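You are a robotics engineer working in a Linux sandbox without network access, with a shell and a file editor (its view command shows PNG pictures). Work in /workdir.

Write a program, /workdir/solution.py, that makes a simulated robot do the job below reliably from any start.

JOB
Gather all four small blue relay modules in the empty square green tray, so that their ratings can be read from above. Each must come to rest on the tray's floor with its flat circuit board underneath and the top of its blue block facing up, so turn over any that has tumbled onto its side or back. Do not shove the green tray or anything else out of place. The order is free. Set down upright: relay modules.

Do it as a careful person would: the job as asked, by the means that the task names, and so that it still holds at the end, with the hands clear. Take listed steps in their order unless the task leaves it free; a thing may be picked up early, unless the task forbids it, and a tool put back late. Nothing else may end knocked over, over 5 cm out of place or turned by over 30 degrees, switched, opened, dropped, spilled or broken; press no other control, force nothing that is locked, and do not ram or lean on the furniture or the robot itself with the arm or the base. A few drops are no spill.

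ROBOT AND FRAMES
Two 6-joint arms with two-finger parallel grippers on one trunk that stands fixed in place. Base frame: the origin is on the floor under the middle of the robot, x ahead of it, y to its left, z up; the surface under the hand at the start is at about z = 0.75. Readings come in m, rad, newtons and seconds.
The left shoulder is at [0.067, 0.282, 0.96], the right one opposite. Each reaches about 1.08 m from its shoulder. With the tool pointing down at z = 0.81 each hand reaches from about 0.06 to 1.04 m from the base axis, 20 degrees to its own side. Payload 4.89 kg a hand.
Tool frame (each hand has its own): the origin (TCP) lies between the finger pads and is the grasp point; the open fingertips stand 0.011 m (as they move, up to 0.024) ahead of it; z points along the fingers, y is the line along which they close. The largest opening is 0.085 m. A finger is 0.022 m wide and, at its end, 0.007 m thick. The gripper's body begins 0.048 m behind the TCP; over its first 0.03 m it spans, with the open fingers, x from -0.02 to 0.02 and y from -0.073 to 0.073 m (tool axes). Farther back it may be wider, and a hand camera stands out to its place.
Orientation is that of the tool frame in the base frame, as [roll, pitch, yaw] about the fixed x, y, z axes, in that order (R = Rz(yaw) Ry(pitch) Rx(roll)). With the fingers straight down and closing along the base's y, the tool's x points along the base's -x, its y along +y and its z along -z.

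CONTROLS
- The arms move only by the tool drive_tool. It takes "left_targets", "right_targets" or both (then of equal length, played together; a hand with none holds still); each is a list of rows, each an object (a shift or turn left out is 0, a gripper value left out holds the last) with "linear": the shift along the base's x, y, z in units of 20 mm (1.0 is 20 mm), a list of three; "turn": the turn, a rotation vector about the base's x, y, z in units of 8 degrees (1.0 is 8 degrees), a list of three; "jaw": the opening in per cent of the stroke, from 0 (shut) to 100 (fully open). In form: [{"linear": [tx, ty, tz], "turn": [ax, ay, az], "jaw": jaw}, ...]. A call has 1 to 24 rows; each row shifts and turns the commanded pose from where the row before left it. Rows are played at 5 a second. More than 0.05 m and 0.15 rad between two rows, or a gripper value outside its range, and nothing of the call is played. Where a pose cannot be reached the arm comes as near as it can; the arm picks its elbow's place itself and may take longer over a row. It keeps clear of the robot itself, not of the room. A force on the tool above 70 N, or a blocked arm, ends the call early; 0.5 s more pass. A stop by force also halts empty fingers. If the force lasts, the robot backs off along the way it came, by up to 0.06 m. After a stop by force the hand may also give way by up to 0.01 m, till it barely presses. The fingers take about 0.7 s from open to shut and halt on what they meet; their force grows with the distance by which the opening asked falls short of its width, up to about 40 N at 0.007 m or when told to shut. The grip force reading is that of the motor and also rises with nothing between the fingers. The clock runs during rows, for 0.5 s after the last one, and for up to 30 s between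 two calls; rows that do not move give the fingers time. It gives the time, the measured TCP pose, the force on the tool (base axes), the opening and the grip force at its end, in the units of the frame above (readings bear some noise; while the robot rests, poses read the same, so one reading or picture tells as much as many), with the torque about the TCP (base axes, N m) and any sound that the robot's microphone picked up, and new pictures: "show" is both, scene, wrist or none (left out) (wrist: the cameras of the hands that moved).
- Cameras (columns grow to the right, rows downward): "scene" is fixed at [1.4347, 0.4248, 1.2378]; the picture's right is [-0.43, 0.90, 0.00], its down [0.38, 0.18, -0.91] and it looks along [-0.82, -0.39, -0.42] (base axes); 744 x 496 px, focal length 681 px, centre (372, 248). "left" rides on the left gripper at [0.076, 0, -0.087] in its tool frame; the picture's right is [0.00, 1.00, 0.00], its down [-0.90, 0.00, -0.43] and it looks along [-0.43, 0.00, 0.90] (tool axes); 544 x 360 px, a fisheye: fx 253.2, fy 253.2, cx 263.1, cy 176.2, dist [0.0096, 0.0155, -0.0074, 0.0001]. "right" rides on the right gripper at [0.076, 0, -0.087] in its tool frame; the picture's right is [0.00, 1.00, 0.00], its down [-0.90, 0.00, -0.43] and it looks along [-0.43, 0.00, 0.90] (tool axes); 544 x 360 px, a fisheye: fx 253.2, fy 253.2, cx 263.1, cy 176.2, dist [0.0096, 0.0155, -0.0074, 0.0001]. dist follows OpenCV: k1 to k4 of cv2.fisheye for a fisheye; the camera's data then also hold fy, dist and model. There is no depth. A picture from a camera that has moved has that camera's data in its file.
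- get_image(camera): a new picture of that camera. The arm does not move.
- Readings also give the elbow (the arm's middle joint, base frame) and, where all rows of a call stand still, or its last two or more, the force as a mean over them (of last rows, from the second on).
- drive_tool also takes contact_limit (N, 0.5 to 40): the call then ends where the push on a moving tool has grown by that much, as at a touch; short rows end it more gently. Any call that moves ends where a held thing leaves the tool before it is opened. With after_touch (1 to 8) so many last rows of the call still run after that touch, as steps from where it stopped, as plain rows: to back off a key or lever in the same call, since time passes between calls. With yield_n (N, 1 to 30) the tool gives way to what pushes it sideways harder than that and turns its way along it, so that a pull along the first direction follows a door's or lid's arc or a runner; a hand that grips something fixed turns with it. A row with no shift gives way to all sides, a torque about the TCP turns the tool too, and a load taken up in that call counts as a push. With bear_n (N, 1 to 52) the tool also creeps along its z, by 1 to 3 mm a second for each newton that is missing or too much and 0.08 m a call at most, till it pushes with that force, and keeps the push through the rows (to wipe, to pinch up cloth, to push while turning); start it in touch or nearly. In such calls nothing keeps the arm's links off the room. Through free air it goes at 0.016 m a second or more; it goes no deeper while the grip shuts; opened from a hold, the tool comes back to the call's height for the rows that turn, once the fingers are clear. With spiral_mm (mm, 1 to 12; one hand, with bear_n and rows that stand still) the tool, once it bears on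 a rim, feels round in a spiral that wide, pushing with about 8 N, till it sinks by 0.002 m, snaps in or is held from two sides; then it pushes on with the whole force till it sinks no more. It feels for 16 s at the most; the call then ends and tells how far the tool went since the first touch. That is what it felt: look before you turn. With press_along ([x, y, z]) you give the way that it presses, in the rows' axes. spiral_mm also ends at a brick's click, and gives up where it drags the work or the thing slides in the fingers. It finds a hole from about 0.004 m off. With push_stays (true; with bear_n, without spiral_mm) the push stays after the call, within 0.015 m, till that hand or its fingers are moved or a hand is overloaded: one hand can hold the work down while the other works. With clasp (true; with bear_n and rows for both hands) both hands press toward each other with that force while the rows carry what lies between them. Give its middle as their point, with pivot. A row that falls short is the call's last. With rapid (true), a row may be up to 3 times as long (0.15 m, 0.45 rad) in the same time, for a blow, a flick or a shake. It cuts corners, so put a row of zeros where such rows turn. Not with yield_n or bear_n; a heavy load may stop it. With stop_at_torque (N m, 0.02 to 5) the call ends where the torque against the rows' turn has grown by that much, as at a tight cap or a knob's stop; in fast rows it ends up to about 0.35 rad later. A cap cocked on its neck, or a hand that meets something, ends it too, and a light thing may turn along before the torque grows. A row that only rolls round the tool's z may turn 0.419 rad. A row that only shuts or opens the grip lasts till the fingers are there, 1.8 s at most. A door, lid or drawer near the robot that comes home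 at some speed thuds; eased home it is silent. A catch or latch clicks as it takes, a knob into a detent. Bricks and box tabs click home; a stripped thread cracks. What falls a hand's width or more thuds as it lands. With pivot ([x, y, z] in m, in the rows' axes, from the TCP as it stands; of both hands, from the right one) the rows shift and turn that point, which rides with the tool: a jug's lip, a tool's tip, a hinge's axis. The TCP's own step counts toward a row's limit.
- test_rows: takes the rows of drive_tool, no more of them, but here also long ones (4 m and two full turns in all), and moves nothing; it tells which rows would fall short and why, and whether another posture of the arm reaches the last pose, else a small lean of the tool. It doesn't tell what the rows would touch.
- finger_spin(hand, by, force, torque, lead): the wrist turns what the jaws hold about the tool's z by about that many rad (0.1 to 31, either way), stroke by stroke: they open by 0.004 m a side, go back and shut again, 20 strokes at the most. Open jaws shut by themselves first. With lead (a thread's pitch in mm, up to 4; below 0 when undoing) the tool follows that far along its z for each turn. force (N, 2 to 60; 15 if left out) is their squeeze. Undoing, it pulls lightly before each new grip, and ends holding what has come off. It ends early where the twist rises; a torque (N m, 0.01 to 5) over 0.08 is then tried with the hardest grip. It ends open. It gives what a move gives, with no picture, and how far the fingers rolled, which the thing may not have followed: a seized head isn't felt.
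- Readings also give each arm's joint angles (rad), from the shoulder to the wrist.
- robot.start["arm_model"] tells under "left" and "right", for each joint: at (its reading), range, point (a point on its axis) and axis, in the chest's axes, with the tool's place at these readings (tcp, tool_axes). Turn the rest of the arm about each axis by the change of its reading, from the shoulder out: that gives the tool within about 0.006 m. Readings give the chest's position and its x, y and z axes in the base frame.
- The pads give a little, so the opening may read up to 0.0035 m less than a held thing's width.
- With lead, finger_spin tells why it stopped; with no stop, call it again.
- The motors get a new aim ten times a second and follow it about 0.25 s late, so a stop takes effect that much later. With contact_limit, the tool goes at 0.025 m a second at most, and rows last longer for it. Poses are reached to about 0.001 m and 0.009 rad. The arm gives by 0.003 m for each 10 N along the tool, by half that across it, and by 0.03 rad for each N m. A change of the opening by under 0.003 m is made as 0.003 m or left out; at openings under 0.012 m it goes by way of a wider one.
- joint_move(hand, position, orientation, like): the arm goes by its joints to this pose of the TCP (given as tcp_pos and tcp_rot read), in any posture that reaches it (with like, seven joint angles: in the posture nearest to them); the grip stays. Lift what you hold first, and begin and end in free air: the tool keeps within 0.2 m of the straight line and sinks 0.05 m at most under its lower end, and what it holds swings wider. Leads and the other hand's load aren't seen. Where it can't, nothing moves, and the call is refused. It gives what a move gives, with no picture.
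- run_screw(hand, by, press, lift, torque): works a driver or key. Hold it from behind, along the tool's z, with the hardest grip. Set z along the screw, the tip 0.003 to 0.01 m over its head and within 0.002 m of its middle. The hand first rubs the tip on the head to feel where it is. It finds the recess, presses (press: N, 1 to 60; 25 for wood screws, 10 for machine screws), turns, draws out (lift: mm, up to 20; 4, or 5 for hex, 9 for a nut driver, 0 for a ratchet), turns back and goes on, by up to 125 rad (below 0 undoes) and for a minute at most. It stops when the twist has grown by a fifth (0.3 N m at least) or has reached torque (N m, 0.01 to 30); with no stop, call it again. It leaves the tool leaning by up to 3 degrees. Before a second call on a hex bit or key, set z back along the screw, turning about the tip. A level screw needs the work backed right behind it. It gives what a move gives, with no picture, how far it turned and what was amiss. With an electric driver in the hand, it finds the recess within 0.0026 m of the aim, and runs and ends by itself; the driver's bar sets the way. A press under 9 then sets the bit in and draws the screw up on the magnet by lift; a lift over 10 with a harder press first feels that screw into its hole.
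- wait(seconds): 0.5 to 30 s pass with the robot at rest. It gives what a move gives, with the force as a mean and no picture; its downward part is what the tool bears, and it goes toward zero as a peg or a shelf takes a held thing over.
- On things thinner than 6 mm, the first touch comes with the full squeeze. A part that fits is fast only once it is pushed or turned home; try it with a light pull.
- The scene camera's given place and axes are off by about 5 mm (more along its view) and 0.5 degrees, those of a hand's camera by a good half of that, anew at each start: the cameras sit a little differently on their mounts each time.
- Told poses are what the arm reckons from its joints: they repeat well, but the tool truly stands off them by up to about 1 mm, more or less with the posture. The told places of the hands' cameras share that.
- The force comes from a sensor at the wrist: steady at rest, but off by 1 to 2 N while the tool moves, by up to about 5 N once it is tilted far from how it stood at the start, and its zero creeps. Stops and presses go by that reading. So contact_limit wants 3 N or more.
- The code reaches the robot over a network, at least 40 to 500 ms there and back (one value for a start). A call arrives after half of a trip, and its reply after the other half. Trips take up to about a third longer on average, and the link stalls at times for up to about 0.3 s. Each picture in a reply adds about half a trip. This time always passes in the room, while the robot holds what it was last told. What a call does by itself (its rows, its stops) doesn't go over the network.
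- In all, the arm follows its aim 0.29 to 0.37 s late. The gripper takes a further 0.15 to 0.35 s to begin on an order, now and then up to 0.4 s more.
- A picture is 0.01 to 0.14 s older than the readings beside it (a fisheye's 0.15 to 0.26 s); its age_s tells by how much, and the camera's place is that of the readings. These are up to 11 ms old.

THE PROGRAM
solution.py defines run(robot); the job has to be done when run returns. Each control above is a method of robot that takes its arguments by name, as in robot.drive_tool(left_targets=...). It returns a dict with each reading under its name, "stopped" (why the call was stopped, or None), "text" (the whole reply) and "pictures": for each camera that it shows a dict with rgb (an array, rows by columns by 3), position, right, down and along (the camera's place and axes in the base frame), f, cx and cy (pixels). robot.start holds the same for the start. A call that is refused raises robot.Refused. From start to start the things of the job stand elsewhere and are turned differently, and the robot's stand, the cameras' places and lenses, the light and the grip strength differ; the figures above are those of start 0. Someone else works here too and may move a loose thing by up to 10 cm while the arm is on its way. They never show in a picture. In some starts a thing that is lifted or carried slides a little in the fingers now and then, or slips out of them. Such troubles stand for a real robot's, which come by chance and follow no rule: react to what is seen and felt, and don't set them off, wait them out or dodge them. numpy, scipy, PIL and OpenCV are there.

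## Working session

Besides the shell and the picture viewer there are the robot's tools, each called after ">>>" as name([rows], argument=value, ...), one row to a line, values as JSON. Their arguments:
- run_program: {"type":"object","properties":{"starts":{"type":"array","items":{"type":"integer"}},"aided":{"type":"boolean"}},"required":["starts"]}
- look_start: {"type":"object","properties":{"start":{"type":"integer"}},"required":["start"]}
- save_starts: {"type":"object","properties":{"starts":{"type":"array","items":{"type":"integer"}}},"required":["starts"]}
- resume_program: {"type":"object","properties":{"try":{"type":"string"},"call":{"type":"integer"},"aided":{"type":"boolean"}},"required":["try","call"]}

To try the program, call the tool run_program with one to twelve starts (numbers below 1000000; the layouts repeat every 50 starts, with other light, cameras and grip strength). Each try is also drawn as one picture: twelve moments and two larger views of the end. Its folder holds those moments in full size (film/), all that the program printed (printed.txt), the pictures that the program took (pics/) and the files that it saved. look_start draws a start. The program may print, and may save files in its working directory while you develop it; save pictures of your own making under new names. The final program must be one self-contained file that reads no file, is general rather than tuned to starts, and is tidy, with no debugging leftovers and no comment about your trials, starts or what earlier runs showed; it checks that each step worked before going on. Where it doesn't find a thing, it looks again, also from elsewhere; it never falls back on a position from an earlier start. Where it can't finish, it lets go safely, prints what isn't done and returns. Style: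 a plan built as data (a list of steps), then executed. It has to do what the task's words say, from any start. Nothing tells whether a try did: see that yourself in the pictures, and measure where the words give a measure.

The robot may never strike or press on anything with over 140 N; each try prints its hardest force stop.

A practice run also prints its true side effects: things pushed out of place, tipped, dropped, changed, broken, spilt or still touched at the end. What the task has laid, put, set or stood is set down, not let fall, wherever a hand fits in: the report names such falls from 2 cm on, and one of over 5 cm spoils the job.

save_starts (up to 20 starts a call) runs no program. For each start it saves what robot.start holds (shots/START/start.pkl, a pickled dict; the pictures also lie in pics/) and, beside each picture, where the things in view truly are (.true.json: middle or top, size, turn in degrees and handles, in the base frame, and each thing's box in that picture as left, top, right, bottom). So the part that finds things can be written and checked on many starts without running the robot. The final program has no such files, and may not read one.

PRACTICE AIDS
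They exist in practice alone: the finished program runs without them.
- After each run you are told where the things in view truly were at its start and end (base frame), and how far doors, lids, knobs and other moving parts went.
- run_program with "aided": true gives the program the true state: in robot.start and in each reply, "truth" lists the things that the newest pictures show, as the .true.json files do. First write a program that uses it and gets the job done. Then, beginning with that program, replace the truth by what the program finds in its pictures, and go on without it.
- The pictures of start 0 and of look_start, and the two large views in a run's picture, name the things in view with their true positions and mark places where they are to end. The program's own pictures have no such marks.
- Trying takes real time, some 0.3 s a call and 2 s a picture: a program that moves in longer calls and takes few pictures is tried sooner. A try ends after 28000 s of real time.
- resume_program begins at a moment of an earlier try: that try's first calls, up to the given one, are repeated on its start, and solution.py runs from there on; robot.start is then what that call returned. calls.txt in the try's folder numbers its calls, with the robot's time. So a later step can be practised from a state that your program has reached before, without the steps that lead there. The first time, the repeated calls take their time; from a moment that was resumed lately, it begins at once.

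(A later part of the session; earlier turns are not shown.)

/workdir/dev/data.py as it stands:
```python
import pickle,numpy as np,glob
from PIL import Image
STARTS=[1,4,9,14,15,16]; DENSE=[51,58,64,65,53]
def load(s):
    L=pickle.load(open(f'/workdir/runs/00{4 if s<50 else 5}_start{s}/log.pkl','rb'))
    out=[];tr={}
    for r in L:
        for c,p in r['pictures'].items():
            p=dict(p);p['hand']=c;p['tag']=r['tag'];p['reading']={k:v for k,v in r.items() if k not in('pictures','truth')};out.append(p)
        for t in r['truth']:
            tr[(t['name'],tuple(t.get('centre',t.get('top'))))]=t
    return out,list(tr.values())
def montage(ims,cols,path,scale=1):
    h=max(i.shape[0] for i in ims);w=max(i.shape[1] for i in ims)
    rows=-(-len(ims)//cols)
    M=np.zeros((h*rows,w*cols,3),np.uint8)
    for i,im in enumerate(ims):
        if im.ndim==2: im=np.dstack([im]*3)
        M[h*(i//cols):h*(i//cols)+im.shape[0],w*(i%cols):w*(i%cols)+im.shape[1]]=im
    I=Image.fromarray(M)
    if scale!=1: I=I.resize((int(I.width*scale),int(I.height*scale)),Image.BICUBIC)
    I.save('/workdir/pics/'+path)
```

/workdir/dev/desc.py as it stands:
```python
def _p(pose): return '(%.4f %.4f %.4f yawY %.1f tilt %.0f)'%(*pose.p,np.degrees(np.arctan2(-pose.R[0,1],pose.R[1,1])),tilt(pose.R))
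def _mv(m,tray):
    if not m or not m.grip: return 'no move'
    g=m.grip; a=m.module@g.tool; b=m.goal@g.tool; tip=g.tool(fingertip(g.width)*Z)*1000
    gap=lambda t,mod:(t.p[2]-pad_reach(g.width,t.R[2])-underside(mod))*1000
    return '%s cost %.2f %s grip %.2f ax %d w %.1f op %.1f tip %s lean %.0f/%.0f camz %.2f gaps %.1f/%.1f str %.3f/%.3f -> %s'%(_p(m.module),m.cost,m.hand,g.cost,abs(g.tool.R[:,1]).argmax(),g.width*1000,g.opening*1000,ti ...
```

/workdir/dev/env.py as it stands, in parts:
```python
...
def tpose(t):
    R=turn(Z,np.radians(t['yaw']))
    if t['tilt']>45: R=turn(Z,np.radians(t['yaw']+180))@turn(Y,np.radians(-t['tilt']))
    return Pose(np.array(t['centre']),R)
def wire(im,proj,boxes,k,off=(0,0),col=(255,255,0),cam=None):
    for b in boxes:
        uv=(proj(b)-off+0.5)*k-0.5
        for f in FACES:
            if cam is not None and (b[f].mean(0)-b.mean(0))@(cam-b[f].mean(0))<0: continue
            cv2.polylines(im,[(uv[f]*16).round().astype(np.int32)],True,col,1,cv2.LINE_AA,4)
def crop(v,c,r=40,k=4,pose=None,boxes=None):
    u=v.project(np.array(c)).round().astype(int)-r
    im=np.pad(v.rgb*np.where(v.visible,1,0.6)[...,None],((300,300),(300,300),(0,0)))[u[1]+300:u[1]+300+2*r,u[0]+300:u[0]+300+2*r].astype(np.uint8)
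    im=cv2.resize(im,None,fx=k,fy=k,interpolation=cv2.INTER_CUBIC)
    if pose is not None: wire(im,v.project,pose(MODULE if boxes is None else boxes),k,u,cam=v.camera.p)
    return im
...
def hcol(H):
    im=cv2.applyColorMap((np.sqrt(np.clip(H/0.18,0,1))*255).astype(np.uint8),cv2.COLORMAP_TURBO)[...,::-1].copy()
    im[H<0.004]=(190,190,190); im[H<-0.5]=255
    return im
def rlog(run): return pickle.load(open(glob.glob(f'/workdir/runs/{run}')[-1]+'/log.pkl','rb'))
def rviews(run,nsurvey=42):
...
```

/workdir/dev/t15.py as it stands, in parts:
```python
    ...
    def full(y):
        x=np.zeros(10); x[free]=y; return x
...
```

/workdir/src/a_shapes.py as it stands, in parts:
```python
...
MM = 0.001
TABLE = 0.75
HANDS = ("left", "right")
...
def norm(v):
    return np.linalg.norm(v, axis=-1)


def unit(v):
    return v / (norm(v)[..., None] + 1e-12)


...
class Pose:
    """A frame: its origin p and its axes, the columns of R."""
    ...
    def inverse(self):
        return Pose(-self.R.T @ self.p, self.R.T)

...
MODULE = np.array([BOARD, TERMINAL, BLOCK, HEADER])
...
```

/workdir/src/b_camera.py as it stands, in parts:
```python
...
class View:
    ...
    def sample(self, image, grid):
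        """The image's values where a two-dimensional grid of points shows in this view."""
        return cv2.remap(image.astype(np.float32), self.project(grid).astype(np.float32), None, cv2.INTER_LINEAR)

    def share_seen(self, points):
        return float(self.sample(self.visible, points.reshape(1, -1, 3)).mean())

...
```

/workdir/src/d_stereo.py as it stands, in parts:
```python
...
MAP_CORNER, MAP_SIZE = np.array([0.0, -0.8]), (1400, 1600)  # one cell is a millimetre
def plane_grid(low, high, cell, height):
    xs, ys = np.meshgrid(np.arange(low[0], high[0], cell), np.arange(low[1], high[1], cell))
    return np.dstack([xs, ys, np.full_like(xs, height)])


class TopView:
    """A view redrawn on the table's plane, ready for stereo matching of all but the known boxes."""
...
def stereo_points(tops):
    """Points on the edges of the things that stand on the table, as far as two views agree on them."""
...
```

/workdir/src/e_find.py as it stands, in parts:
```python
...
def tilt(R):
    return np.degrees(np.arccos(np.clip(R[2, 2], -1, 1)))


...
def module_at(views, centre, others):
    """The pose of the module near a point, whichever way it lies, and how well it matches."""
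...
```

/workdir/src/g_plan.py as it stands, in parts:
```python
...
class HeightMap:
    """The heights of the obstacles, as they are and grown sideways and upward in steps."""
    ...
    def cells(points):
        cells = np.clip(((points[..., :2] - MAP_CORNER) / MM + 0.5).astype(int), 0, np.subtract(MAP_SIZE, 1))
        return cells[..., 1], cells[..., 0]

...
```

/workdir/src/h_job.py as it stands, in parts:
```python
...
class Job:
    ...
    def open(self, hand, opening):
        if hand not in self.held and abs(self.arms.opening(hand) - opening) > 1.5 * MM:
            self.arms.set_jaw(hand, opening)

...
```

```bash
cd /workdir/dev && cat > calls.py <<'E'
from env import *
def show(run,a,b):
    L=rlog(run)
    for i in range(a,b+1):
        n,k,r=L[i]
        if n=='wait': continue
        s='%d %s '%(i,n[:5])
        hs=[h for h in HANDS if h+'_targets' in k]
        for h in hs:
            rows=k[h+'_targets']
            s+='%s n%d lin %s rot %s jaw %s %s'%(h,len(rows),(sum(np.array(x.get('linear',[0,0,0])) for x in rows)*20).round(0),(sum(np.array(x.get('turn',[0,0,0])) for x in rows)*8).round(0),rows[0].get('jaw'),k.get('contact_limit',''))
            s+=' -> t %.1f %s w %.1f gf %.1f F %s %s'%(r['time_s'],r[h+'_tcp_pos'],r[h+'_gripper_width']*1000,r[h+'_gripper_force'],r[h+'_contact_force'],r['stopped'] or '')
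            s+=' '.join(l for l in r['text'].split('\n') if 'sound' in l or 'heard' in l)
        if n=='get_image': s+=str([(t['centre'],t['yaw'],t['tilt']) for t in r.get('truth') or [] if t['name']=='relay module'])
        print(s)
if __name__=='__main__':
    for r in sys.argv[2:]: show(sys.argv[1],*map(int,r.split('-'))); print()
E
python calls.py 007_start15 109-116 151-158 248-254 293-297 318-326 379-386 | cut -c1-330; cat ../runs/007_start15/printed.txt | sort | uniq -c
```

```text
109 drive left n1 lin [0 0 0] rot [0 0 0] jaw 0.0  -> t 165.0 [0.3094, -0.0231, 0.781] w 15.2 gf 40.6 F [-0.6, -0.3, 0.5] 
110 drive left n4 lin [ 0.  0. 28.] rot [0. 0. 0.] jaw None  -> t 166.7 [0.3097, -0.0229, 0.8089] w 15.2 gf 41.2 F [-0.5, 0.0, -0.3] 
112 get_i [([0.806, -0.212, 0.762], -51.0, 0), ([0.571, 0.046, 0.758], -139.0, 94), ([0.779, 0.114, 0.759], -38.0, 0), ([0.309, -0.025, 0.787], -18.0, 0)]
113 drive left n1 lin [ 0.  0. 22.] rot [0. 0. 0.] jaw None  -> t 169.6 [0.3098, -0.0229, 0.8301] w 15.2 gf 41.2 F [-0.7, 0.0, -0.3] 
114 drive left n20 lin [289. 194.   0.] rot [  0.   0. 154.] jaw None  -> t 171.8 [0.4072, 0.0426, 0.8301] w 0.0 gf 32.9 F [-0.5, -0.4, 0.3] stopped in row 7 (left hand): the held thing left the tool; the commanded pose is now the measured one
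115 drive left n1 lin [0 0 0] rot [0 0 0] jaw 0.0  -> t 173.1 [0.4072, 0.0426, 0.83] w 0.0 gf 33.2 F [-0.7, -0.4, 0.1] 
116 drive left n1 lin [0 0 0] rot [0 0 0] jaw 99.99999999999999  -> t 175.3 [0.4072, 0.0426, 0.8301] w 85.3 gf 0.1 F [-0.8, -0.4, 0.1] 

151 drive left n1 lin [0 0 0] rot [0 0 0] jaw 0.0  -> t 239.4 [0.3724, 0.0231, 0.7811] w 15.2 gf 40.4 F [-0.4, -0.2, 0.7] 
152 drive left n4 lin [ 0.  0. 28.] rot [0. 0. 0.] jaw None  -> t 241.2 [0.3723, 0.0238, 0.8085] w 0.0 gf 30.0 F [-0.7, 0.0, -0.7] stopped in row 4 (left hand): the held thing left the tool; the commanded pose is now the measured one
153 drive left n1 lin [0 0 0] rot [0 0 0] jaw 0.0  -> t 242.3 [0.3724, 0.0238, 0.8085] w 0.0 gf 29.8 F [-0.6, -0.2, -0.7] 
154 drive left n1 lin [ 0.  0. 16.] rot [0. 0. 0.] jaw None  -> t 243.6 [0.3722, 0.0238, 0.8237] w 0.0 gf 30.1 F [-0.8, -0.3, 0.2] 
155 drive left n1 lin [0 0 0] rot [0 0 0] jaw 99.99999999999999  -> t 245.7 [0.3722, 0.0238, 0.8238] w 85.3 gf 0.1 F [-0.6, -0.5, -0.2] 
156 drive left n7 lin [ 56. -16.  66.] rot [  0.  -0. -51.] jaw None  -> t 248.0 [0.4282, 0.007, 0.8896] w 85.3 gf 0.0 F [-0.2, -0.2, 0.3] 
158 get_i [([0.806, -0.212, 0.762], -51.0, 0), ([0.571, 0.046, 0.758], -139.0, 94), ([0.779, 0.114, 0.759], -38.0, 0), ([0.371, 0.016, 0.759], 15.0, 0)]

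248 drive right n1 lin [0 0 0] rot [0 0 0] jaw 0.0  -> t 412.9 [0.8014, -0.2174, 0.7849] w 15.6 gf 40.9 F [0.5, -0.2, 1.2] 
249 drive right n4 lin [ 0.  0. 28.] rot [ 0.  0. -0.] jaw None  -> t 414.7 [0.8013, -0.2175, 0.8122] w 15.6 gf 40.8 F [0.2, -0.3, -0.8] 
251 get_i [([0.807, -0.213, 0.789], -50.0, 0), ([0.571, 0.046, 0.758], -139.0, 94), ([0.779, 0.114, 0.759], -38.0, 0), ([0.606, 0.177, 0.761], 136.0, 0)]
252 drive right n3 lin [  0.   0. 118.] rot [ 0.  0. -0.] jaw None  -> t 418.2 [0.8013, -0.2178, 0.9215] w 0.0 gf 31.0 F [0.5, -0.1, 0.4] stopped in row 3 (right hand): the held thing left the tool; the commanded pose is now the measured one
253 drive right n1 lin [0 0 0] rot [0 0 0] jaw 0.0  -> t 419.3 [0.8015, -0.2178, 0.9214] w 0.0 gf 30.7 F [0.4, -0.4, 0.4] 
254 drive right n1 lin [0 0 0] rot [0 0 0] jaw 99.99999999999999  -> t 421.5 [0.8015, -0.2178, 0.9214] w 85.3 gf 0.1 F [0.4, -0.3, 0.2] 

293 drive left n1 lin [0 0 0] rot [0 0 0] jaw 0.0  -> t 498.6 [0.5602, 0.0302, 0.7759] w 30.8 gf 40.8 F [0.2, -1.7, -0.4] 
294 drive left n4 lin [ 0.  0. 28.] rot [-0. -0.  0.] jaw None  -> t 500.4 [0.5599, 0.0305, 0.8036] w 30.8 gf 40.8 F [0.4, -1.6, -0.8] 
296 get_i [([0.811, -0.211, 0.764], -22.0, 4), ([0.572, 0.045, 0.786], -139.0, 94), ([0.779, 0.114, 0.759], -38.0, 0), ([0.606, 0.177, 0.761], 136.0, 0)]
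297 drive left n1 lin [ 0.  0. 22.] rot [-0. -0.  0.] jaw None  -> t 503.4 [0.5598, 0.0307, 0.8246] w 30.8 gf 40.4 F [0.2, -1.2, -0.7] 

318 drive left n1 lin [ 0.  0. 16.] rot [ 0. -0. -0.] jaw None  -> t 537.6 [0.5122, -0.0248, 0.82] w 30.8 gf 40.6 F [0.2, -1.2, -1.5] 
319 drive left n19 lin [9. 6. 0.] rot [-55.  93.  82.] jaw None  -> t 542.5 [0.5221, -0.0187, 0.82] w 30.8 gf 40.5 F [-0.4, -0.6, -1.3] 
320 drive left n1 lin [ -0.   0. -13.] rot [-0.  0.  0.] jaw None  -> t 543.7 [0.522, -0.0185, 0.8075] w 30.8 gf 40.8 F [-0.6, -0.8, -0.9] 
322 get_i [([0.811, -0.211, 0.764], -22.0, 4), ([0.525, -0.033, 0.786], -86.0, 82), ([0.779, 0.114, 0.759], -38.0, 0), ([0.606, 0.177, 0.761], 136.0, 0)]
323 drive left n1 lin [ 0.  0. 12.] rot [ 0. -0. -0.] jaw None  -> t 546.8 [0.5209, -0.0186, 0.8186] w 30.8 gf 40.8 F [-0.5, -0.6, -1.5] 
324 drive left n19 lin [-9. -7.  0.] rot [ 55. -96. -80.] jaw None  -> t 551.6 [0.5121, -0.0245, 0.8194] w 0.0 gf 32.1 F [-0.2, -1.3, -0.6] stopped in row 19 (left hand): the held thing left the tool; the commanded pose is now the measured one
325 drive left n1 lin [0 0 0] rot [0 0 0] jaw 0.0  -> t 552.8 [0.5121, -0.0245, 0.8195] w 0.0 gf 31.5 F [-0.1, -1.1, -0.7] 
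326 drive left n1 lin [0. 0. 8.] rot [ 0. -0. -0.] jaw None  -> t 554.0 [0.512, -0.0244, 0.8272] w 0.0 gf 32.0 F [0.3, -1.2, -1.9] 

379 drive right n1 lin [0 0 0] rot [0 0 0] jaw 0.0  -> t 660.9 [0.5075, -0.0421, 0.7824] w 18.0 gf 40.9 F [0.2, 0.3, 2.0] 
380 drive right n4 lin [ 0.  0. 28.] rot [-0. -0.  0.] jaw None  -> t 662.6 [0.5072, -0.0421, 0.81] w 18.0 gf 40.8 F [0.5, -0.3, 0.5] 
382 get_i [([0.811, -0.211, 0.764], -22.0, 4), ([0.513, -0.042, 0.786], -111.0, 93), ([0.779, 0.114, 0.759], -38.0, 0), ([0.606, 0.177, 0.761], 136.0, 0)]
383 drive right n1 lin [0. 0. 4.] rot [-0. -0.  0.] jaw None  -> t 665.7 [0.5071, -0.0423, 0.8141] w 18.0 gf 40.7 F [-0.2, 0.0, 0.7] 
384 drive right n7 lin [-64. -56.  -0.] rot [-0. -1. 50.] jaw None  -> t 668.1 [0.4435, -0.0977, 0.8143] w 0.0 gf 32.2 F [0.5, 0.4, 1.7] stopped in row 7 (right hand): the held thing left the tool; the commanded pose is now the measured one
385 drive right n1 lin [0 0 0] rot [0 0 0] jaw 0.0  -> t 669.3 [0.4437, -0.0978, 0.8144] w 0.0 gf 32.3 F [0.6, 0.6, 1.8] 
386 drive right n1 lin [ 0.  0. 11.] rot [ 0.  0. -0.] jaw None  -> t 670.5 [0.4437, -0.0977, 0.8256] w 0.0 gf 31.8 F [0.2, 0.0, 1.3] 

      1 Not done: 2 of the relay modules aren't upright in the tray; 0 weren't found.
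      4 carry: the module slipped out of the fingers
     23 check_hold: the module has shifted in the fingers
      1 lift: the module slipped out of the fingers
      2 set_down: the module met something above its place
```

```bash
cd /workdir/dev && cat > t18.py <<'E'
from env import *
for run in sys.argv[1:]:
    L=rlog(run); prev={}
    print('==',run)
    for i,(n,k,r) in enumerate(L):
        if 'left_tcp_pos' in r: last=r
        for h in HANDS:
            if k.get(h+'_targets',[{}])[0].get('jaw')==0 and 0.011<r[h+'_gripper_width']<0.042 and L[i-1][2].get(h+'_gripper_force',0)<20: prev[h]=None; print('close',i,h,r[h+'_gripper_width'],r[h+'_gripper_force'])
        if r.get('stopped') and 'left the tool' in r['stopped']: print('   SLIP',i)
        if n=='get_image':
            h=k['camera']
            if 0.011<last[h+'_gripper_width']<0.042 and last[h+'_gripper_force']>20:
                tool=Pose(np.array(last[h+'_tcp_pos']),Rotation.from_euler('xyz',last[h+'_tcp_rot']).as_matrix())
                ts=[t for t in r['truth'] if t['name']=='relay module']
                t=min(ts,key=lambda t:norm(tool.p-t['centre'])); q=tool.inverse()(np.array(t['centre']))*1000
                if prev.get(h) is None or norm(prev[h]-q)>1.7: print('   ',i,q.round(1),'tilt',t['tilt'],'lean %.0f'%(180-tilt(tool.R))); prev[h]=q
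E
python t18.py 007_start{0,64,51,15}
```

```text
== 007_start0
close 129 left 0.0156 40.2
    132 [-4.8 -0.7 24.2] tilt 0 lean 0
close 202 left 0.0152 39.7
    205 [-4.2 -0.1 24.7] tilt 0 lean 0
close 335 right 0.0152 40.9
    338 [-0.1 -0.2 20.6] tilt 0 lean 5
== 007_start64
close 107 right 0.0152 19.4
    118 [ 2.5  0.5 22. ] tilt 0 lean 0
close 141 right 0.0152 19.1
close 182 left 0.0155 20.2
close 202 left 0.0155 20.2
    254 [ 1.8  0.7 28.1] tilt 21 lean 0
close 276 left 0.0152 20.2
    295 [ 2.   0.4 28.2] tilt 6 lean 28
close 300 left 0.0152 19.1
    327 [ 2.  -0.1 28.7] tilt 21 lean 0
close 346 left 0.0152 19.9
    376 [ 1.9 -0.3 28.2] tilt 21 lean 0
close 421 left 0.0152 20.0
close 462 right 0.0155 19.7
    477 [-4.9  0.3 20. ] tilt 18 lean 19
close 581 right 0.0152 19.7
== 007_start51
close 108 left 0.0153 22.6
    111 [-0.5 -0.5 21.6] tilt 0 lean 0
    137 [-1.3  0.2 23.4] tilt 1 lean 0
close 203 left 0.0153 23.3
    206 [ 4.   0.7 20.5] tilt 0 lean 5
   SLIP 208
close 417 left 0.0309 22.7
    420 [ 0.3 -3.2 20.3] tilt 0 lean 0
close 463 left 0.0153 22.9
    466 [ 4.7  0.8 22. ] tilt 0 lean 0
    478 [ 4.8 -0.9 22.2] tilt 0 lean 0
close 552 right 0.0309 22.6
    555 [-4.3 -2.8 24.6] tilt 94 lean 57
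close 598 right 0.0156 22.6
    601 [ 5.2 -0.1 21.6] tilt 0 lean 0
    607 [ 4.3  0.3 24.4] tilt 3 lean 0
    640 [ 4.2  0.3 26.6] tilt 6 lean 0
    657 [ 4.2  0.6 28.5] tilt 30 lean 23
    697 [ 4.2  0.3 30.2] tilt 8 lean 0
    708 [ 5.4 -0.1 32.9] tilt 32 lean 23
   SLIP 778
== 007_start15
close 109 left 0.0152 40.6
    112 [-2.3 -0.1 21.9] tilt 0 lean 0
   SLIP 114
close 151 left 0.0152 40.4
   SLIP 152
close 188 left 0.0152 40.9
    191 [-1.9  0.3 21.9] tilt 0 lean 0
    197 [-2.9 -0.1 24.5] tilt 2 lean 0
close 248 right 0.0156 40.9
    251 [ 2.1 -0.1 24.3] tilt 0 lean 22
   SLIP 252
close 293 left 0.0308 40.8
    296 [-4.6 -3.2 25.2] tilt 94 lean 57
    317 [-3.3 -2.3 26.4] tilt 2 lean 38
   SLIP 324
close 379 right 0.018 40.9
    382 [-3.3  0.2 24.6] tilt 93 lean 7
   SLIP 384
close 420 right 0.0388 40.4
    423 [ 3.3 -0.2 20.6] tilt 94 lean 42
close 460 left 0.0156 40.7
    463 [ 2.6  0.9 21.6] tilt 0 lean 0
close 517 right 0.0156 40.4
    520 [12.1 -0.5 21.1] tilt 5 lean 0
    548 [11.   0.  22.6] tilt 8 lean 0
    592 [11.5  0.2 24.5] tilt 2 lean 10
```

```bash
cd /workdir/dev && cat > t19.py <<'E'
from env import *
run='007_start15'
V,tr=rviews(run)
o,b,m,t=pickle.load(open(f'/workdir/runs/{run}/world84.pkl','rb'))
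bare=np.unpackbits(b).reshape(MAP_SIZE[::-1])>0
lo,hi=(0.2,-0.6),(1.25,0.6)
g=plane_grid(lo,hi,0.0015,TABLE+0.003).transpose(1,0,2)
S=np.array([v.sample(v.rgb,g) for v in V[:42]]); W=np.array([v.sample(v.visible,g)*unit(v.camera.p-g)[...,2] for v in V[:42]])
im=np.take_along_axis(S,W.argmax(0)[None,...,None],0)[0].astype(np.uint8)
H=HeightMap(o,[]); c=H.cells(g); h=hcol(H.levels[...,1][c]*MM); h[bare[c]&(H.levels[...,1][c]==0)]=(235,235,210)
montage([im[::-1,::-1],h[::-1,::-1]],2,'lay.png')
ims=[]
for run,calls in (('007_start51',[111,117,206,420,555,607,640,708]),('007_start15',[197,296,317,382,423,520,592]),('007_start0',[132,338]),('007_start64',[254])):
    V,tr=rviews(run)
    for v in V:
        if v.call in calls: ims.append(crop(v,v.tool(np.array([0,0,20])*MM),50,3))
montage(ims,6,'hold.png',0.9)
E
OMP_NUM_THREADS=1 python t19.py
```

```text
(no output)
```

View /workdir/pics/lay.png

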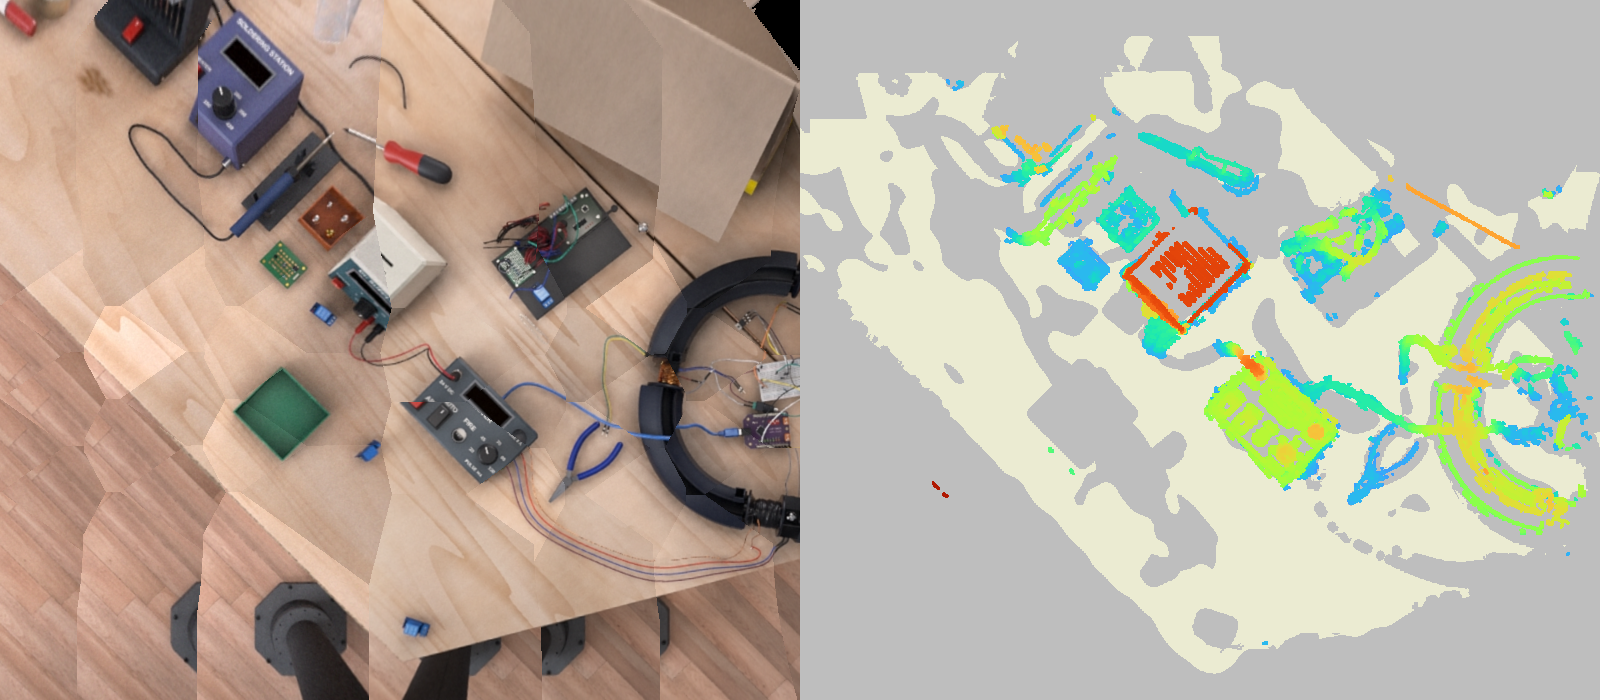

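View /workdir/pics/hold.png

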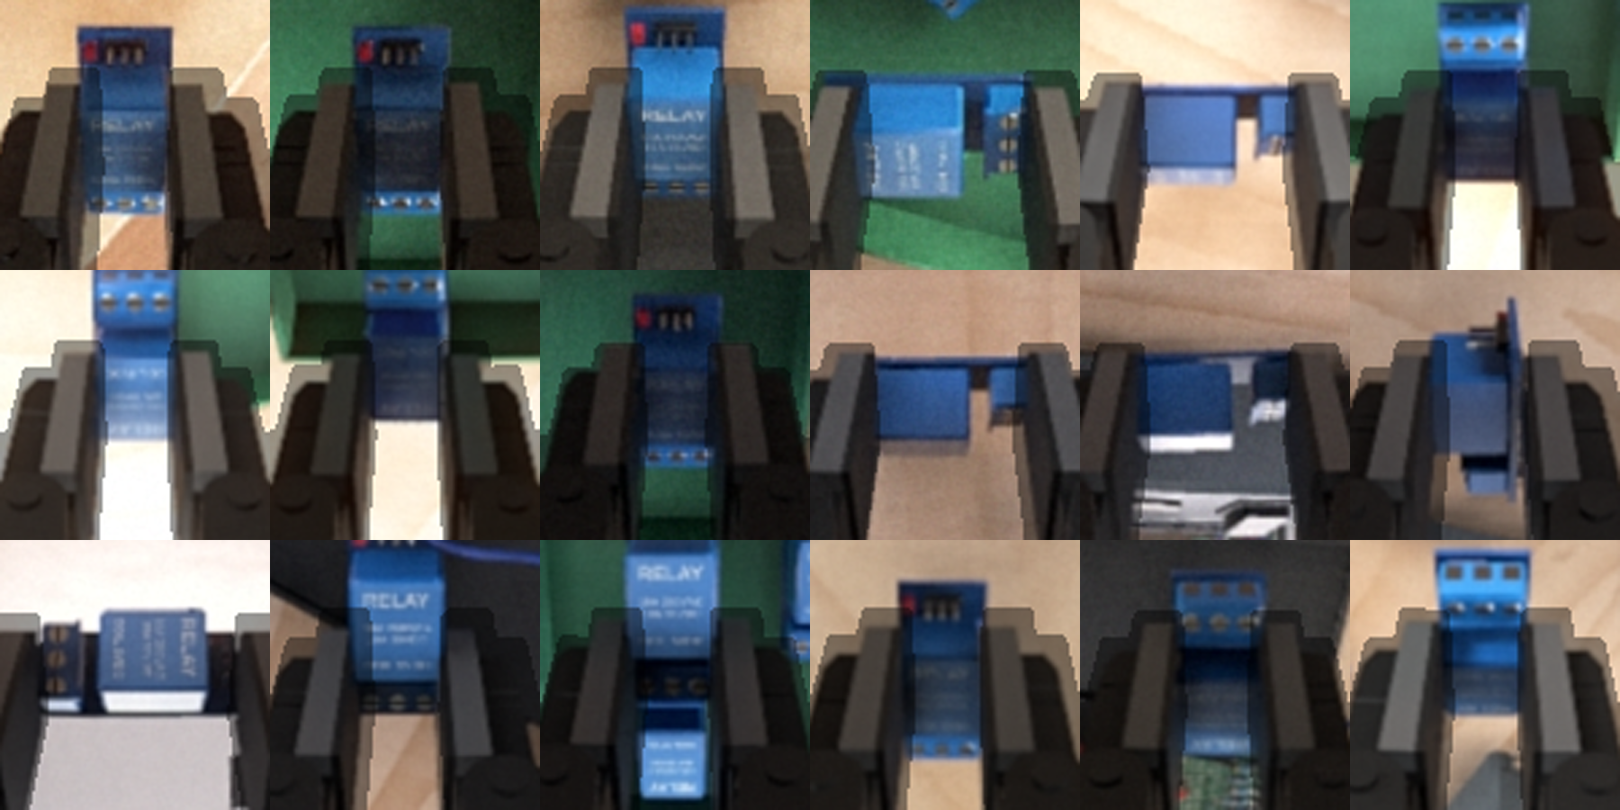

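```bash
cd /workdir/dev && cat > moved.py <<'E'
from env import *
for run in sys.argv[1:]:
    L=rlog(run); seen={}
    for i,(n,k,r) in enumerate(L):
        for t in r.get('truth') or []:
            if t['name']=='relay module': continue
            c=np.array(t.get('centre',t.get('top'))); s=seen.setdefault(t['name'],[])
            if not any(norm(c-c0)<0.0025 and abs((t.get('yaw',0)-y+180)%360-180)<4 for c0,y in s):
                s.append((c,t.get('yaw',0)))
                if i>84 or 'clip' in t['name']: print(run,i,t['name'],c,t.get('yaw'),t.get('tilt'),t.get('size'))
    if len(sys.argv)==2: print({k:[tuple(map(float,c)) for c,y in v] for k,v in seen.items()})
E
python moved.py 007_start15; python moved.py 007_start0 007_start51 007_start64
```

```text
007_start15 13 paper clip [ 0.756 -0.202  0.75 ] -135.0 0 [0.061, 0.008, 0.001]
007_start15 85 small steel ball [0.94  0.106 0.757] -135.0 0 [0.01, 0.01, 0.01]
007_start15 92 jumper pin [ 0.581 -0.573  0.77 ] 5.0 90 [0.005, 0.013, 0.004]
007_start15 92 jumper pin [ 0.582 -0.583  0.769] 5.0 90 [0.005, 0.013, 0.004]
007_start15 92 jumper pin [ 0.581 -0.568  0.77 ] 5.0 90 [0.004, 0.013, 0.004]
007_start15 92 jumper pin [ 0.582 -0.577  0.769] 5.0 90 [0.004, 0.014, 0.005]
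007_start15 92 jumper pin [ 0.581 -0.563  0.77 ] 5.0 90 [0.003, 0.013, 0.004]
007_start15 249 relay tray [ 0.886 -0.233  0.785] -55.0 3 [0.214, 0.141, 0.059]
007_start15 252 relay tray [ 0.885 -0.231  0.78 ] -56.0 0 [0.214, 0.141, 0.059]
007_start15 270 jumper wire [ 0.662 -0.597  0.79 ] None None None
007_start15 521 paper clip [ 0.756 -0.202  0.754] -135.0 7 [0.061, 0.008, 0.001]
007_start15 521 relay tray [ 0.868 -0.211  0.78 ] -67.0 0 [0.214, 0.141, 0.059]
{'pin tray': [(0.629, 0.177, 0.752), (0.629, 0.177, 0.76)], 'steel ball': [(0.478, -0.579, 0.798)], 'taped coil': [(0.482, -0.555, 0.789)], 'sensor wire': [(0.545, -0.588, 0.791), (0.546, -0.576, 0.792), (0.697, -0.322, 0.773), (0.694, -0.324, 0.773), (0.433, -0.358, 0.755), (0.425, -0.358, 0.754), (0.691, -0.469, 0.78)], 'speckled track curve': [(0.518, -0.689, 0.787)], 'jumper wire': [(0.621, -0.569, 0.796), (0.633, -0.587, 0.799), (0.636, -0.575, 0.791), (0.687, -0.498, 0.773), (0.672, -0.513, 0.769), (0.732, -0.548, 0.792), (0.662, -0.597, 0.79)], 'controller board': [(0.603, -0.548, 0.757)], 'charcoal track curve': [(0.56, -0.436, 0.783)], 'pulse dial': [(0.569, -0.13, 0.805)], 'fire button': [(0.593, -0.093, 0.797)], 'auto switch': [(0.617, -0.068, 0.8)], 'fuse carrier': [(0.602, -0.177, 0.813)], 'arm switch': [(0.641, -0.044, 0.8)], 'coil driver': [(0.619, -0.11, 0.781)], 'driver power plug': [(0.691, -0.091, 0.817)], 'power lead': [(0.713, -0.022, 0.788), (0.719, -0.013, 0.786)], 'pliers handle': [(0.572, -0.268, 0.755)], 'long-nose pliers': [(0.54, -0.28, 0.755)], 'banana plug': [(0.75, 0.046, 0.77), (0.764, 0.059, 0.77)], 'volts dial': [(0.786, 0.071, 0.805)], 'paper clip': [(0.756, -0.202, 0.75), (0.756, -0.202, 0.754)], 'bench power supply': [(0.841, 0.022, 0.812)], 'supply power switch': [(0.822, 0.099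, 0.78)], 'cross-head screwdriver': [(1.011, 0.001, 0.764)], 'spare steel ball': [(0.919, 0.085, 0.759), (0.919, 0.127, 0.759)], 'brass ball': [(0.898, 0.106, 0.759)], 'front long box flap': [(1.015, -0.323, 0.889)], 'relay tray': [(0.881, -0.236, 0.78), (0.886, -0.233, 0.785), (0.885, -0.231, 0.78), (0.868, -0.211, 0.78)], 'heat dial': [(1.034, 0.25, 0.834)], 'soldering iron': [(0.961, 0.178, 0.79)], 'soldering iron cord': [(0.98, 0.328, 0.757)], 'sensor circuit board': [(0.852, 0.173, 0.758)], 'large steel ball': [(0.906, -0.364, 0.759)], 'soldering station heater switch': [(1.071, 0.289, 0.829)], 'soldering station power switch': [(1.049, 0.305, 0.786)], 'bright copper coil': [(0.686, -0.399, 0.789)], 'coil lead': [(0.68, -0.438, 0.818), (0.454, -0.345, 0.754), (0.442, -0.337, 0.752), (0.448, -0.531, 0.796), (0.676, -0.42, 0.756)], 'usb cable': [(0.625, -0.319, 0.782)], 'two-pin connector': [(0.606, -0.31, 0.752)], 'usb plug': [(0.598, -0.494, 0.759)], 'matt track curve': [(0.788, -0.48, 0.787)], 'ball tray': [(0.919, 0.106, 0.76)], 'small steel ball': [(0.94, 0.106, 0.757)], 'jumper pin': [(0.581, -0.573, 0.77), (0.582, -0.583, 0.769), (0.581, -0.568, 0.77), (0.582, -0.577, 0.769), (0.581, -0.563, 0.77)]}
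007_start0 29 paper clip [ 0.791 -0.237  0.75 ] -135.0 0 [0.061, 0.008, 0.001]
007_start0 85 spare steel ball [0.955 0.092 0.759] -135.0 0 [0.014, 0.014, 0.014]
007_start0 85 ball tray [0.955 0.071 0.76 ] -135.0 0 [0.066, 0.066, 0.02]
007_start0 181 speckled track curve [ 0.554 -0.724  0.787] -135.0 0 [0.108, 0.252, 0.074]
007_start0 185 soldering station power switch [1.085 0.27  0.786] None None None
007_start0 185 soldering station [1.102 0.206 0.787] -135.0 0 [0.11, 0.132, 0.075]
007_start0 187 soldering station heater switch [1.106 0.254 0.829] None None None
007_start0 191 jumper pin [ 0.616 -0.599  0.77 ] 5.0 90 [0.003, 0.013, 0.004]
007_start0 310 jumper pin [ 0.616 -0.603  0.77 ] 5.0 90 [0.004, 0.013, 0.004]
007_start0 321 cross-head screwdriver [ 1.046 -0.034  0.764] 67.0 15 [0.175, 0.03, 0.03]
007_start0 336 relay tray [ 0.921 -0.266  0.78 ] -56.0 0 [0.214, 0.141, 0.059]
007_start0 645 jumper wire [ 0.669 -0.622  0.799] None None None
007_start0 645 controller board [ 0.639 -0.583  0.757] 5.0 90 [0.053, 0.015, 0.073]
007_start51 29 paper clip [ 0.826 -0.272  0.75 ] -135.0 0 [0.061, 0.008, 0.001]
007_start51 85 brass ball [0.969 0.036 0.759] -135.0 0 [0.014, 0.014, 0.014]
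007_start51 85 spare steel ball [0.99  0.057 0.759] -135.0 0 [0.014, 0.014, 0.014]
007_start51 85 ball tray [0.99  0.036 0.76 ] -135.0 0 [0.066, 0.066, 0.02]
007_start51 88 soldering iron cord [1.051 0.257 0.757] None None None
007_start51 91 sensor wire [ 0.617 -0.646  0.792] None None None
007_start51 91 sensor wire [ 0.616 -0.659  0.791] None None None
007_start51 292 usb plug [ 0.669 -0.565  0.759] 5.0 90 [0.013, 0.012, 0.034]
007_start51 300 jumper wire [ 0.758 -0.569  0.773] None None None
007_start51 514 speckled track curve [ 0.589 -0.759  0.787] -135.0 0 [0.108, 0.252, 0.074]
007_start51 517 cross-head screwdriver [ 1.082 -0.07   0.764] 67.0 15 [0.175, 0.03, 0.03]
007_start64 29 paper clip [ 0.826 -0.272  0.75 ] -135.0 0 [0.061, 0.008, 0.001]
007_start64 123 brass ball [0.969 0.036 0.759] -135.0 0 [0.014, 0.014, 0.014]
007_start64 159 jumper wire [ 0.743 -0.584  0.769] None None None
007_start64 160 soldering iron cord [1.051 0.257 0.757] None None None
007_start64 160 soldering station power switch [1.12  0.235 0.786] None None None
007_start64 160 heat dial [1.105 0.179 0.834] None None None
007_start64 160 soldering station heater switch [1.142 0.219 0.829] None None None
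007_start64 160 soldering station [1.138 0.171 0.787] -135.0 0 [0.11, 0.132, 0.075]
007_start64 160 soldering iron rest [1.047 0.092 0.775] -135.0 0 [0.06, 0.15, 0.051]
007_start64 160 fume fan switch [1.243 0.327 0.78 ] None None None
007_start64 168 spare steel ball [0.99  0.057 0.759] -135.0 0 [0.014, 0.014, 0.014]
007_start64 175 fan rotor [1.277 0.293 0.842] None None None
007_start64 175 fume fan [1.269 0.301 0.829] -135.0 0 [0.13, 0.11, 0.158]
007_start64 448 cross-head screwdriver [ 1.082 -0.07   0.764] 67.0 15 [0.175, 0.03, 0.03]
007_start64 463 relay tray [ 0.956 -0.301  0.78 ] -56.0 0 [0.214, 0.141, 0.059]
007_start64 485 ball tray [0.99  0.036 0.76 ] -135.0 0 [0.066, 0.066, 0.02]
```

```bash
cd /workdir/dev && cat > t20.py <<'E'
from env import *
ims=[]
for run,lo,hi,c in (('007_start0',312,340,(0.84,-0.248,0.762)),('007_start15',228,252,(0.806,-0.212,0.762))):
    V,tr=rviews(run)
    for v in V:
        if lo<=v.call<=hi and v.hand=='right': ims.append(crop(v,c,50,4)); print(v.call,v.tool.p,[(t['name'],t['centre'],t['yaw'],t['tilt']) for t in v.truth if t['name']=='relay tray'])
montage(ims,4,'a.png')
E
OMP_NUM_THREADS=1 python t20.py
```

```text
317 [ 0.7856 -0.2725  0.8903] [('relay tray', [0.917, -0.271, 0.78], -52.0, 0)]
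320 [ 0.8953 -0.2667  0.8905] [('relay tray', [0.917, -0.271, 0.78], -52.0, 0)]
323 [ 0.8917 -0.1868  0.8902] [('relay tray', [0.917, -0.271, 0.78], -52.0, 0)]
326 [ 0.7826 -0.1919  0.8902] [('relay tray', [0.917, -0.271, 0.78], -52.0, 0)]
332 [ 0.8368 -0.2497  0.8105] [('relay tray', [0.917, -0.271, 0.78], -52.0, 0)]
338 [ 0.8385 -0.2471  0.8105] [('relay tray', [0.921, -0.266, 0.78], -56.0, 0)]
230 [ 0.7527 -0.2367  0.8896] [('relay tray', [0.881, -0.236, 0.78], -52.0, 0)]
233 [ 0.8617 -0.2256  0.8896] [('relay tray', [0.881, -0.236, 0.78], -52.0, 0)]
236 [ 0.8547 -0.1465  0.8896] [('relay tray', [0.881, -0.236, 0.78], -52.0, 0)]
239 [ 0.745  -0.1575  0.8897] []
245 [ 0.8    -0.2166  0.8122] [('relay tray', [0.881, -0.236, 0.78], -52.0, 0)]
251 [ 0.8013 -0.2175  0.8123] [('relay tray', [0.886, -0.233, 0.785], -55.0, 3)]
```

View /workdir/pics/a.png

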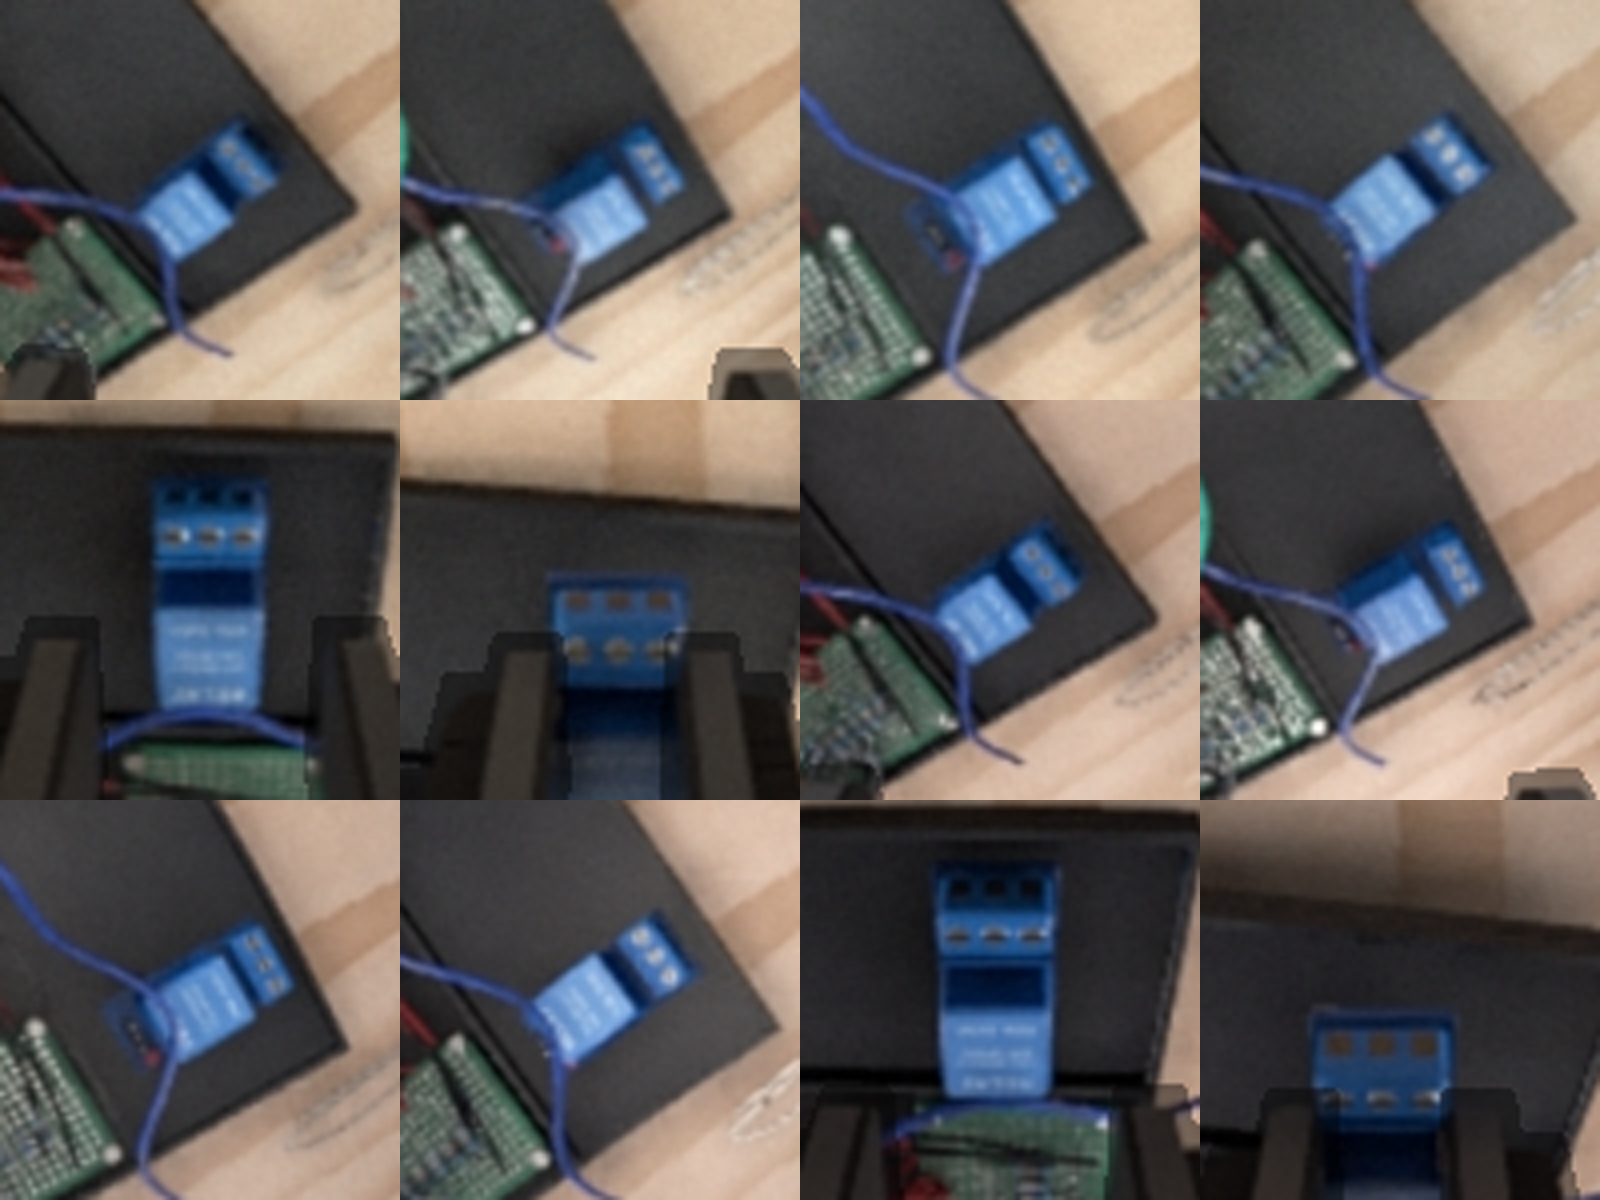

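```bash
cd /workdir/dev && ls ../runs/007_start{0,64,15}/world* | sed 's/.*runs.007_//' | tr '\n' ' '; cat > t21.py <<'E'
from env import *
ims=[]
def local(o,A):
    q=A.inverse()(o); im=np.full((400,400,3),255,np.uint8)
    wire(im,lambda b:b[:,:2]*1000,MODULE,4,(-50,-50),(0,0,0))
    for p in q[np.argsort(q[:,2])]:
        if abs(p[:2]).max()<0.05: cv2.circle(im,(int(p[0]*4000+200),int(p[1]*4000+200)),2,cv2.applyColorMap(np.uint8([[np.clip((p[2]+0.012)/0.04*255,0,255)]]),cv2.COLORMAP_TURBO)[0,0,::-1].tolist(),-1)
    return im
for run,lo,hi in (('007_start0',312,327),('007_start15',228,240),('007_start64',440,454)):
    V,tr=rviews(run)
    W=[v for v in V if lo<=v.call<=hi]
    A=[tpose(t) for t in W[0].truth if t['name']=='relay module' and t['centre'][1]<-0.2][0]
    A,m=module_at(W,A.p,[]); print(len(W),_p(A),m)
    S=[v for v in V[:42] if v.share_seen(A(MODULE))>0.5]
    ims+=[local(stereo_points([TopView(v,list(A(MODULE))) for v in S]),A),local(stereo_points([TopView(v,list(A(MODULE))) for v in W]),A),local(stereo_points([TopView(v,[]) for v in W]),A)]
    TopView.CELL=1.0*MM; ims.append(local(stereo_points([TopView(v,[]) for v in W]),A)); TopView.CELL=1.6*MM
montage(ims,4,'a.png',0.8)
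E
OMP_NUM_THREADS=1 python t21.py
```

```text
start0/world100.pkl start0/world120.pkl start0/world180.pkl start0/world193.pkl start0/world257.pkl start0/world309.pkl start0/world326.pkl start0/world362.pkl start0/world382.pkl start0/world403.pkl start0/world423.pkl start0/world444.pkl start0/world464.pkl start0/world485.pkl start0/world507.pkl start0/world528.pkl start0/world548.pkl start0/world570.pkl start0/world590.pkl start0/world611.pkl start0/world631.pkl start0/world84.pkl start15/world100.pkl start15/world130.pkl start15/world142.pkl start15/world167.pkl start15/world179.pkl start15/world224.pkl start15/world239.pkl start15/world268.pkl start15/world284.pkl start15/world339.pkl start15/world353.pkl start15/world370.pkl start15/world399.pkl start15/world411.pkl start15/world449.pkl start15/world490.pkl start15/world507.pkl start15/world551.pkl start15/world575.pkl start15/world84.pkl start64/world131.pkl start64/world157.pkl start64/world173.pkl start64/world219.pkl start64/world254.pkl start64/world290.pkl start64/world314.pkl start64/world336.pkl start64/world360.pkl start64/world385.pkl start64/world411.pkl start64/world437.pkl start64/world453.pkl start64/world84.pkl start64/world98.pkl Traceback (most recent call last):
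  File "/workdir/dev/t21.py", line 13, in <module>
    A,m=module_at(W,A.p,[]); print(len(W),_p(A),m)
                                          ^^
NameError: name '_p' is not defined. Did you mean: 'np'?
```

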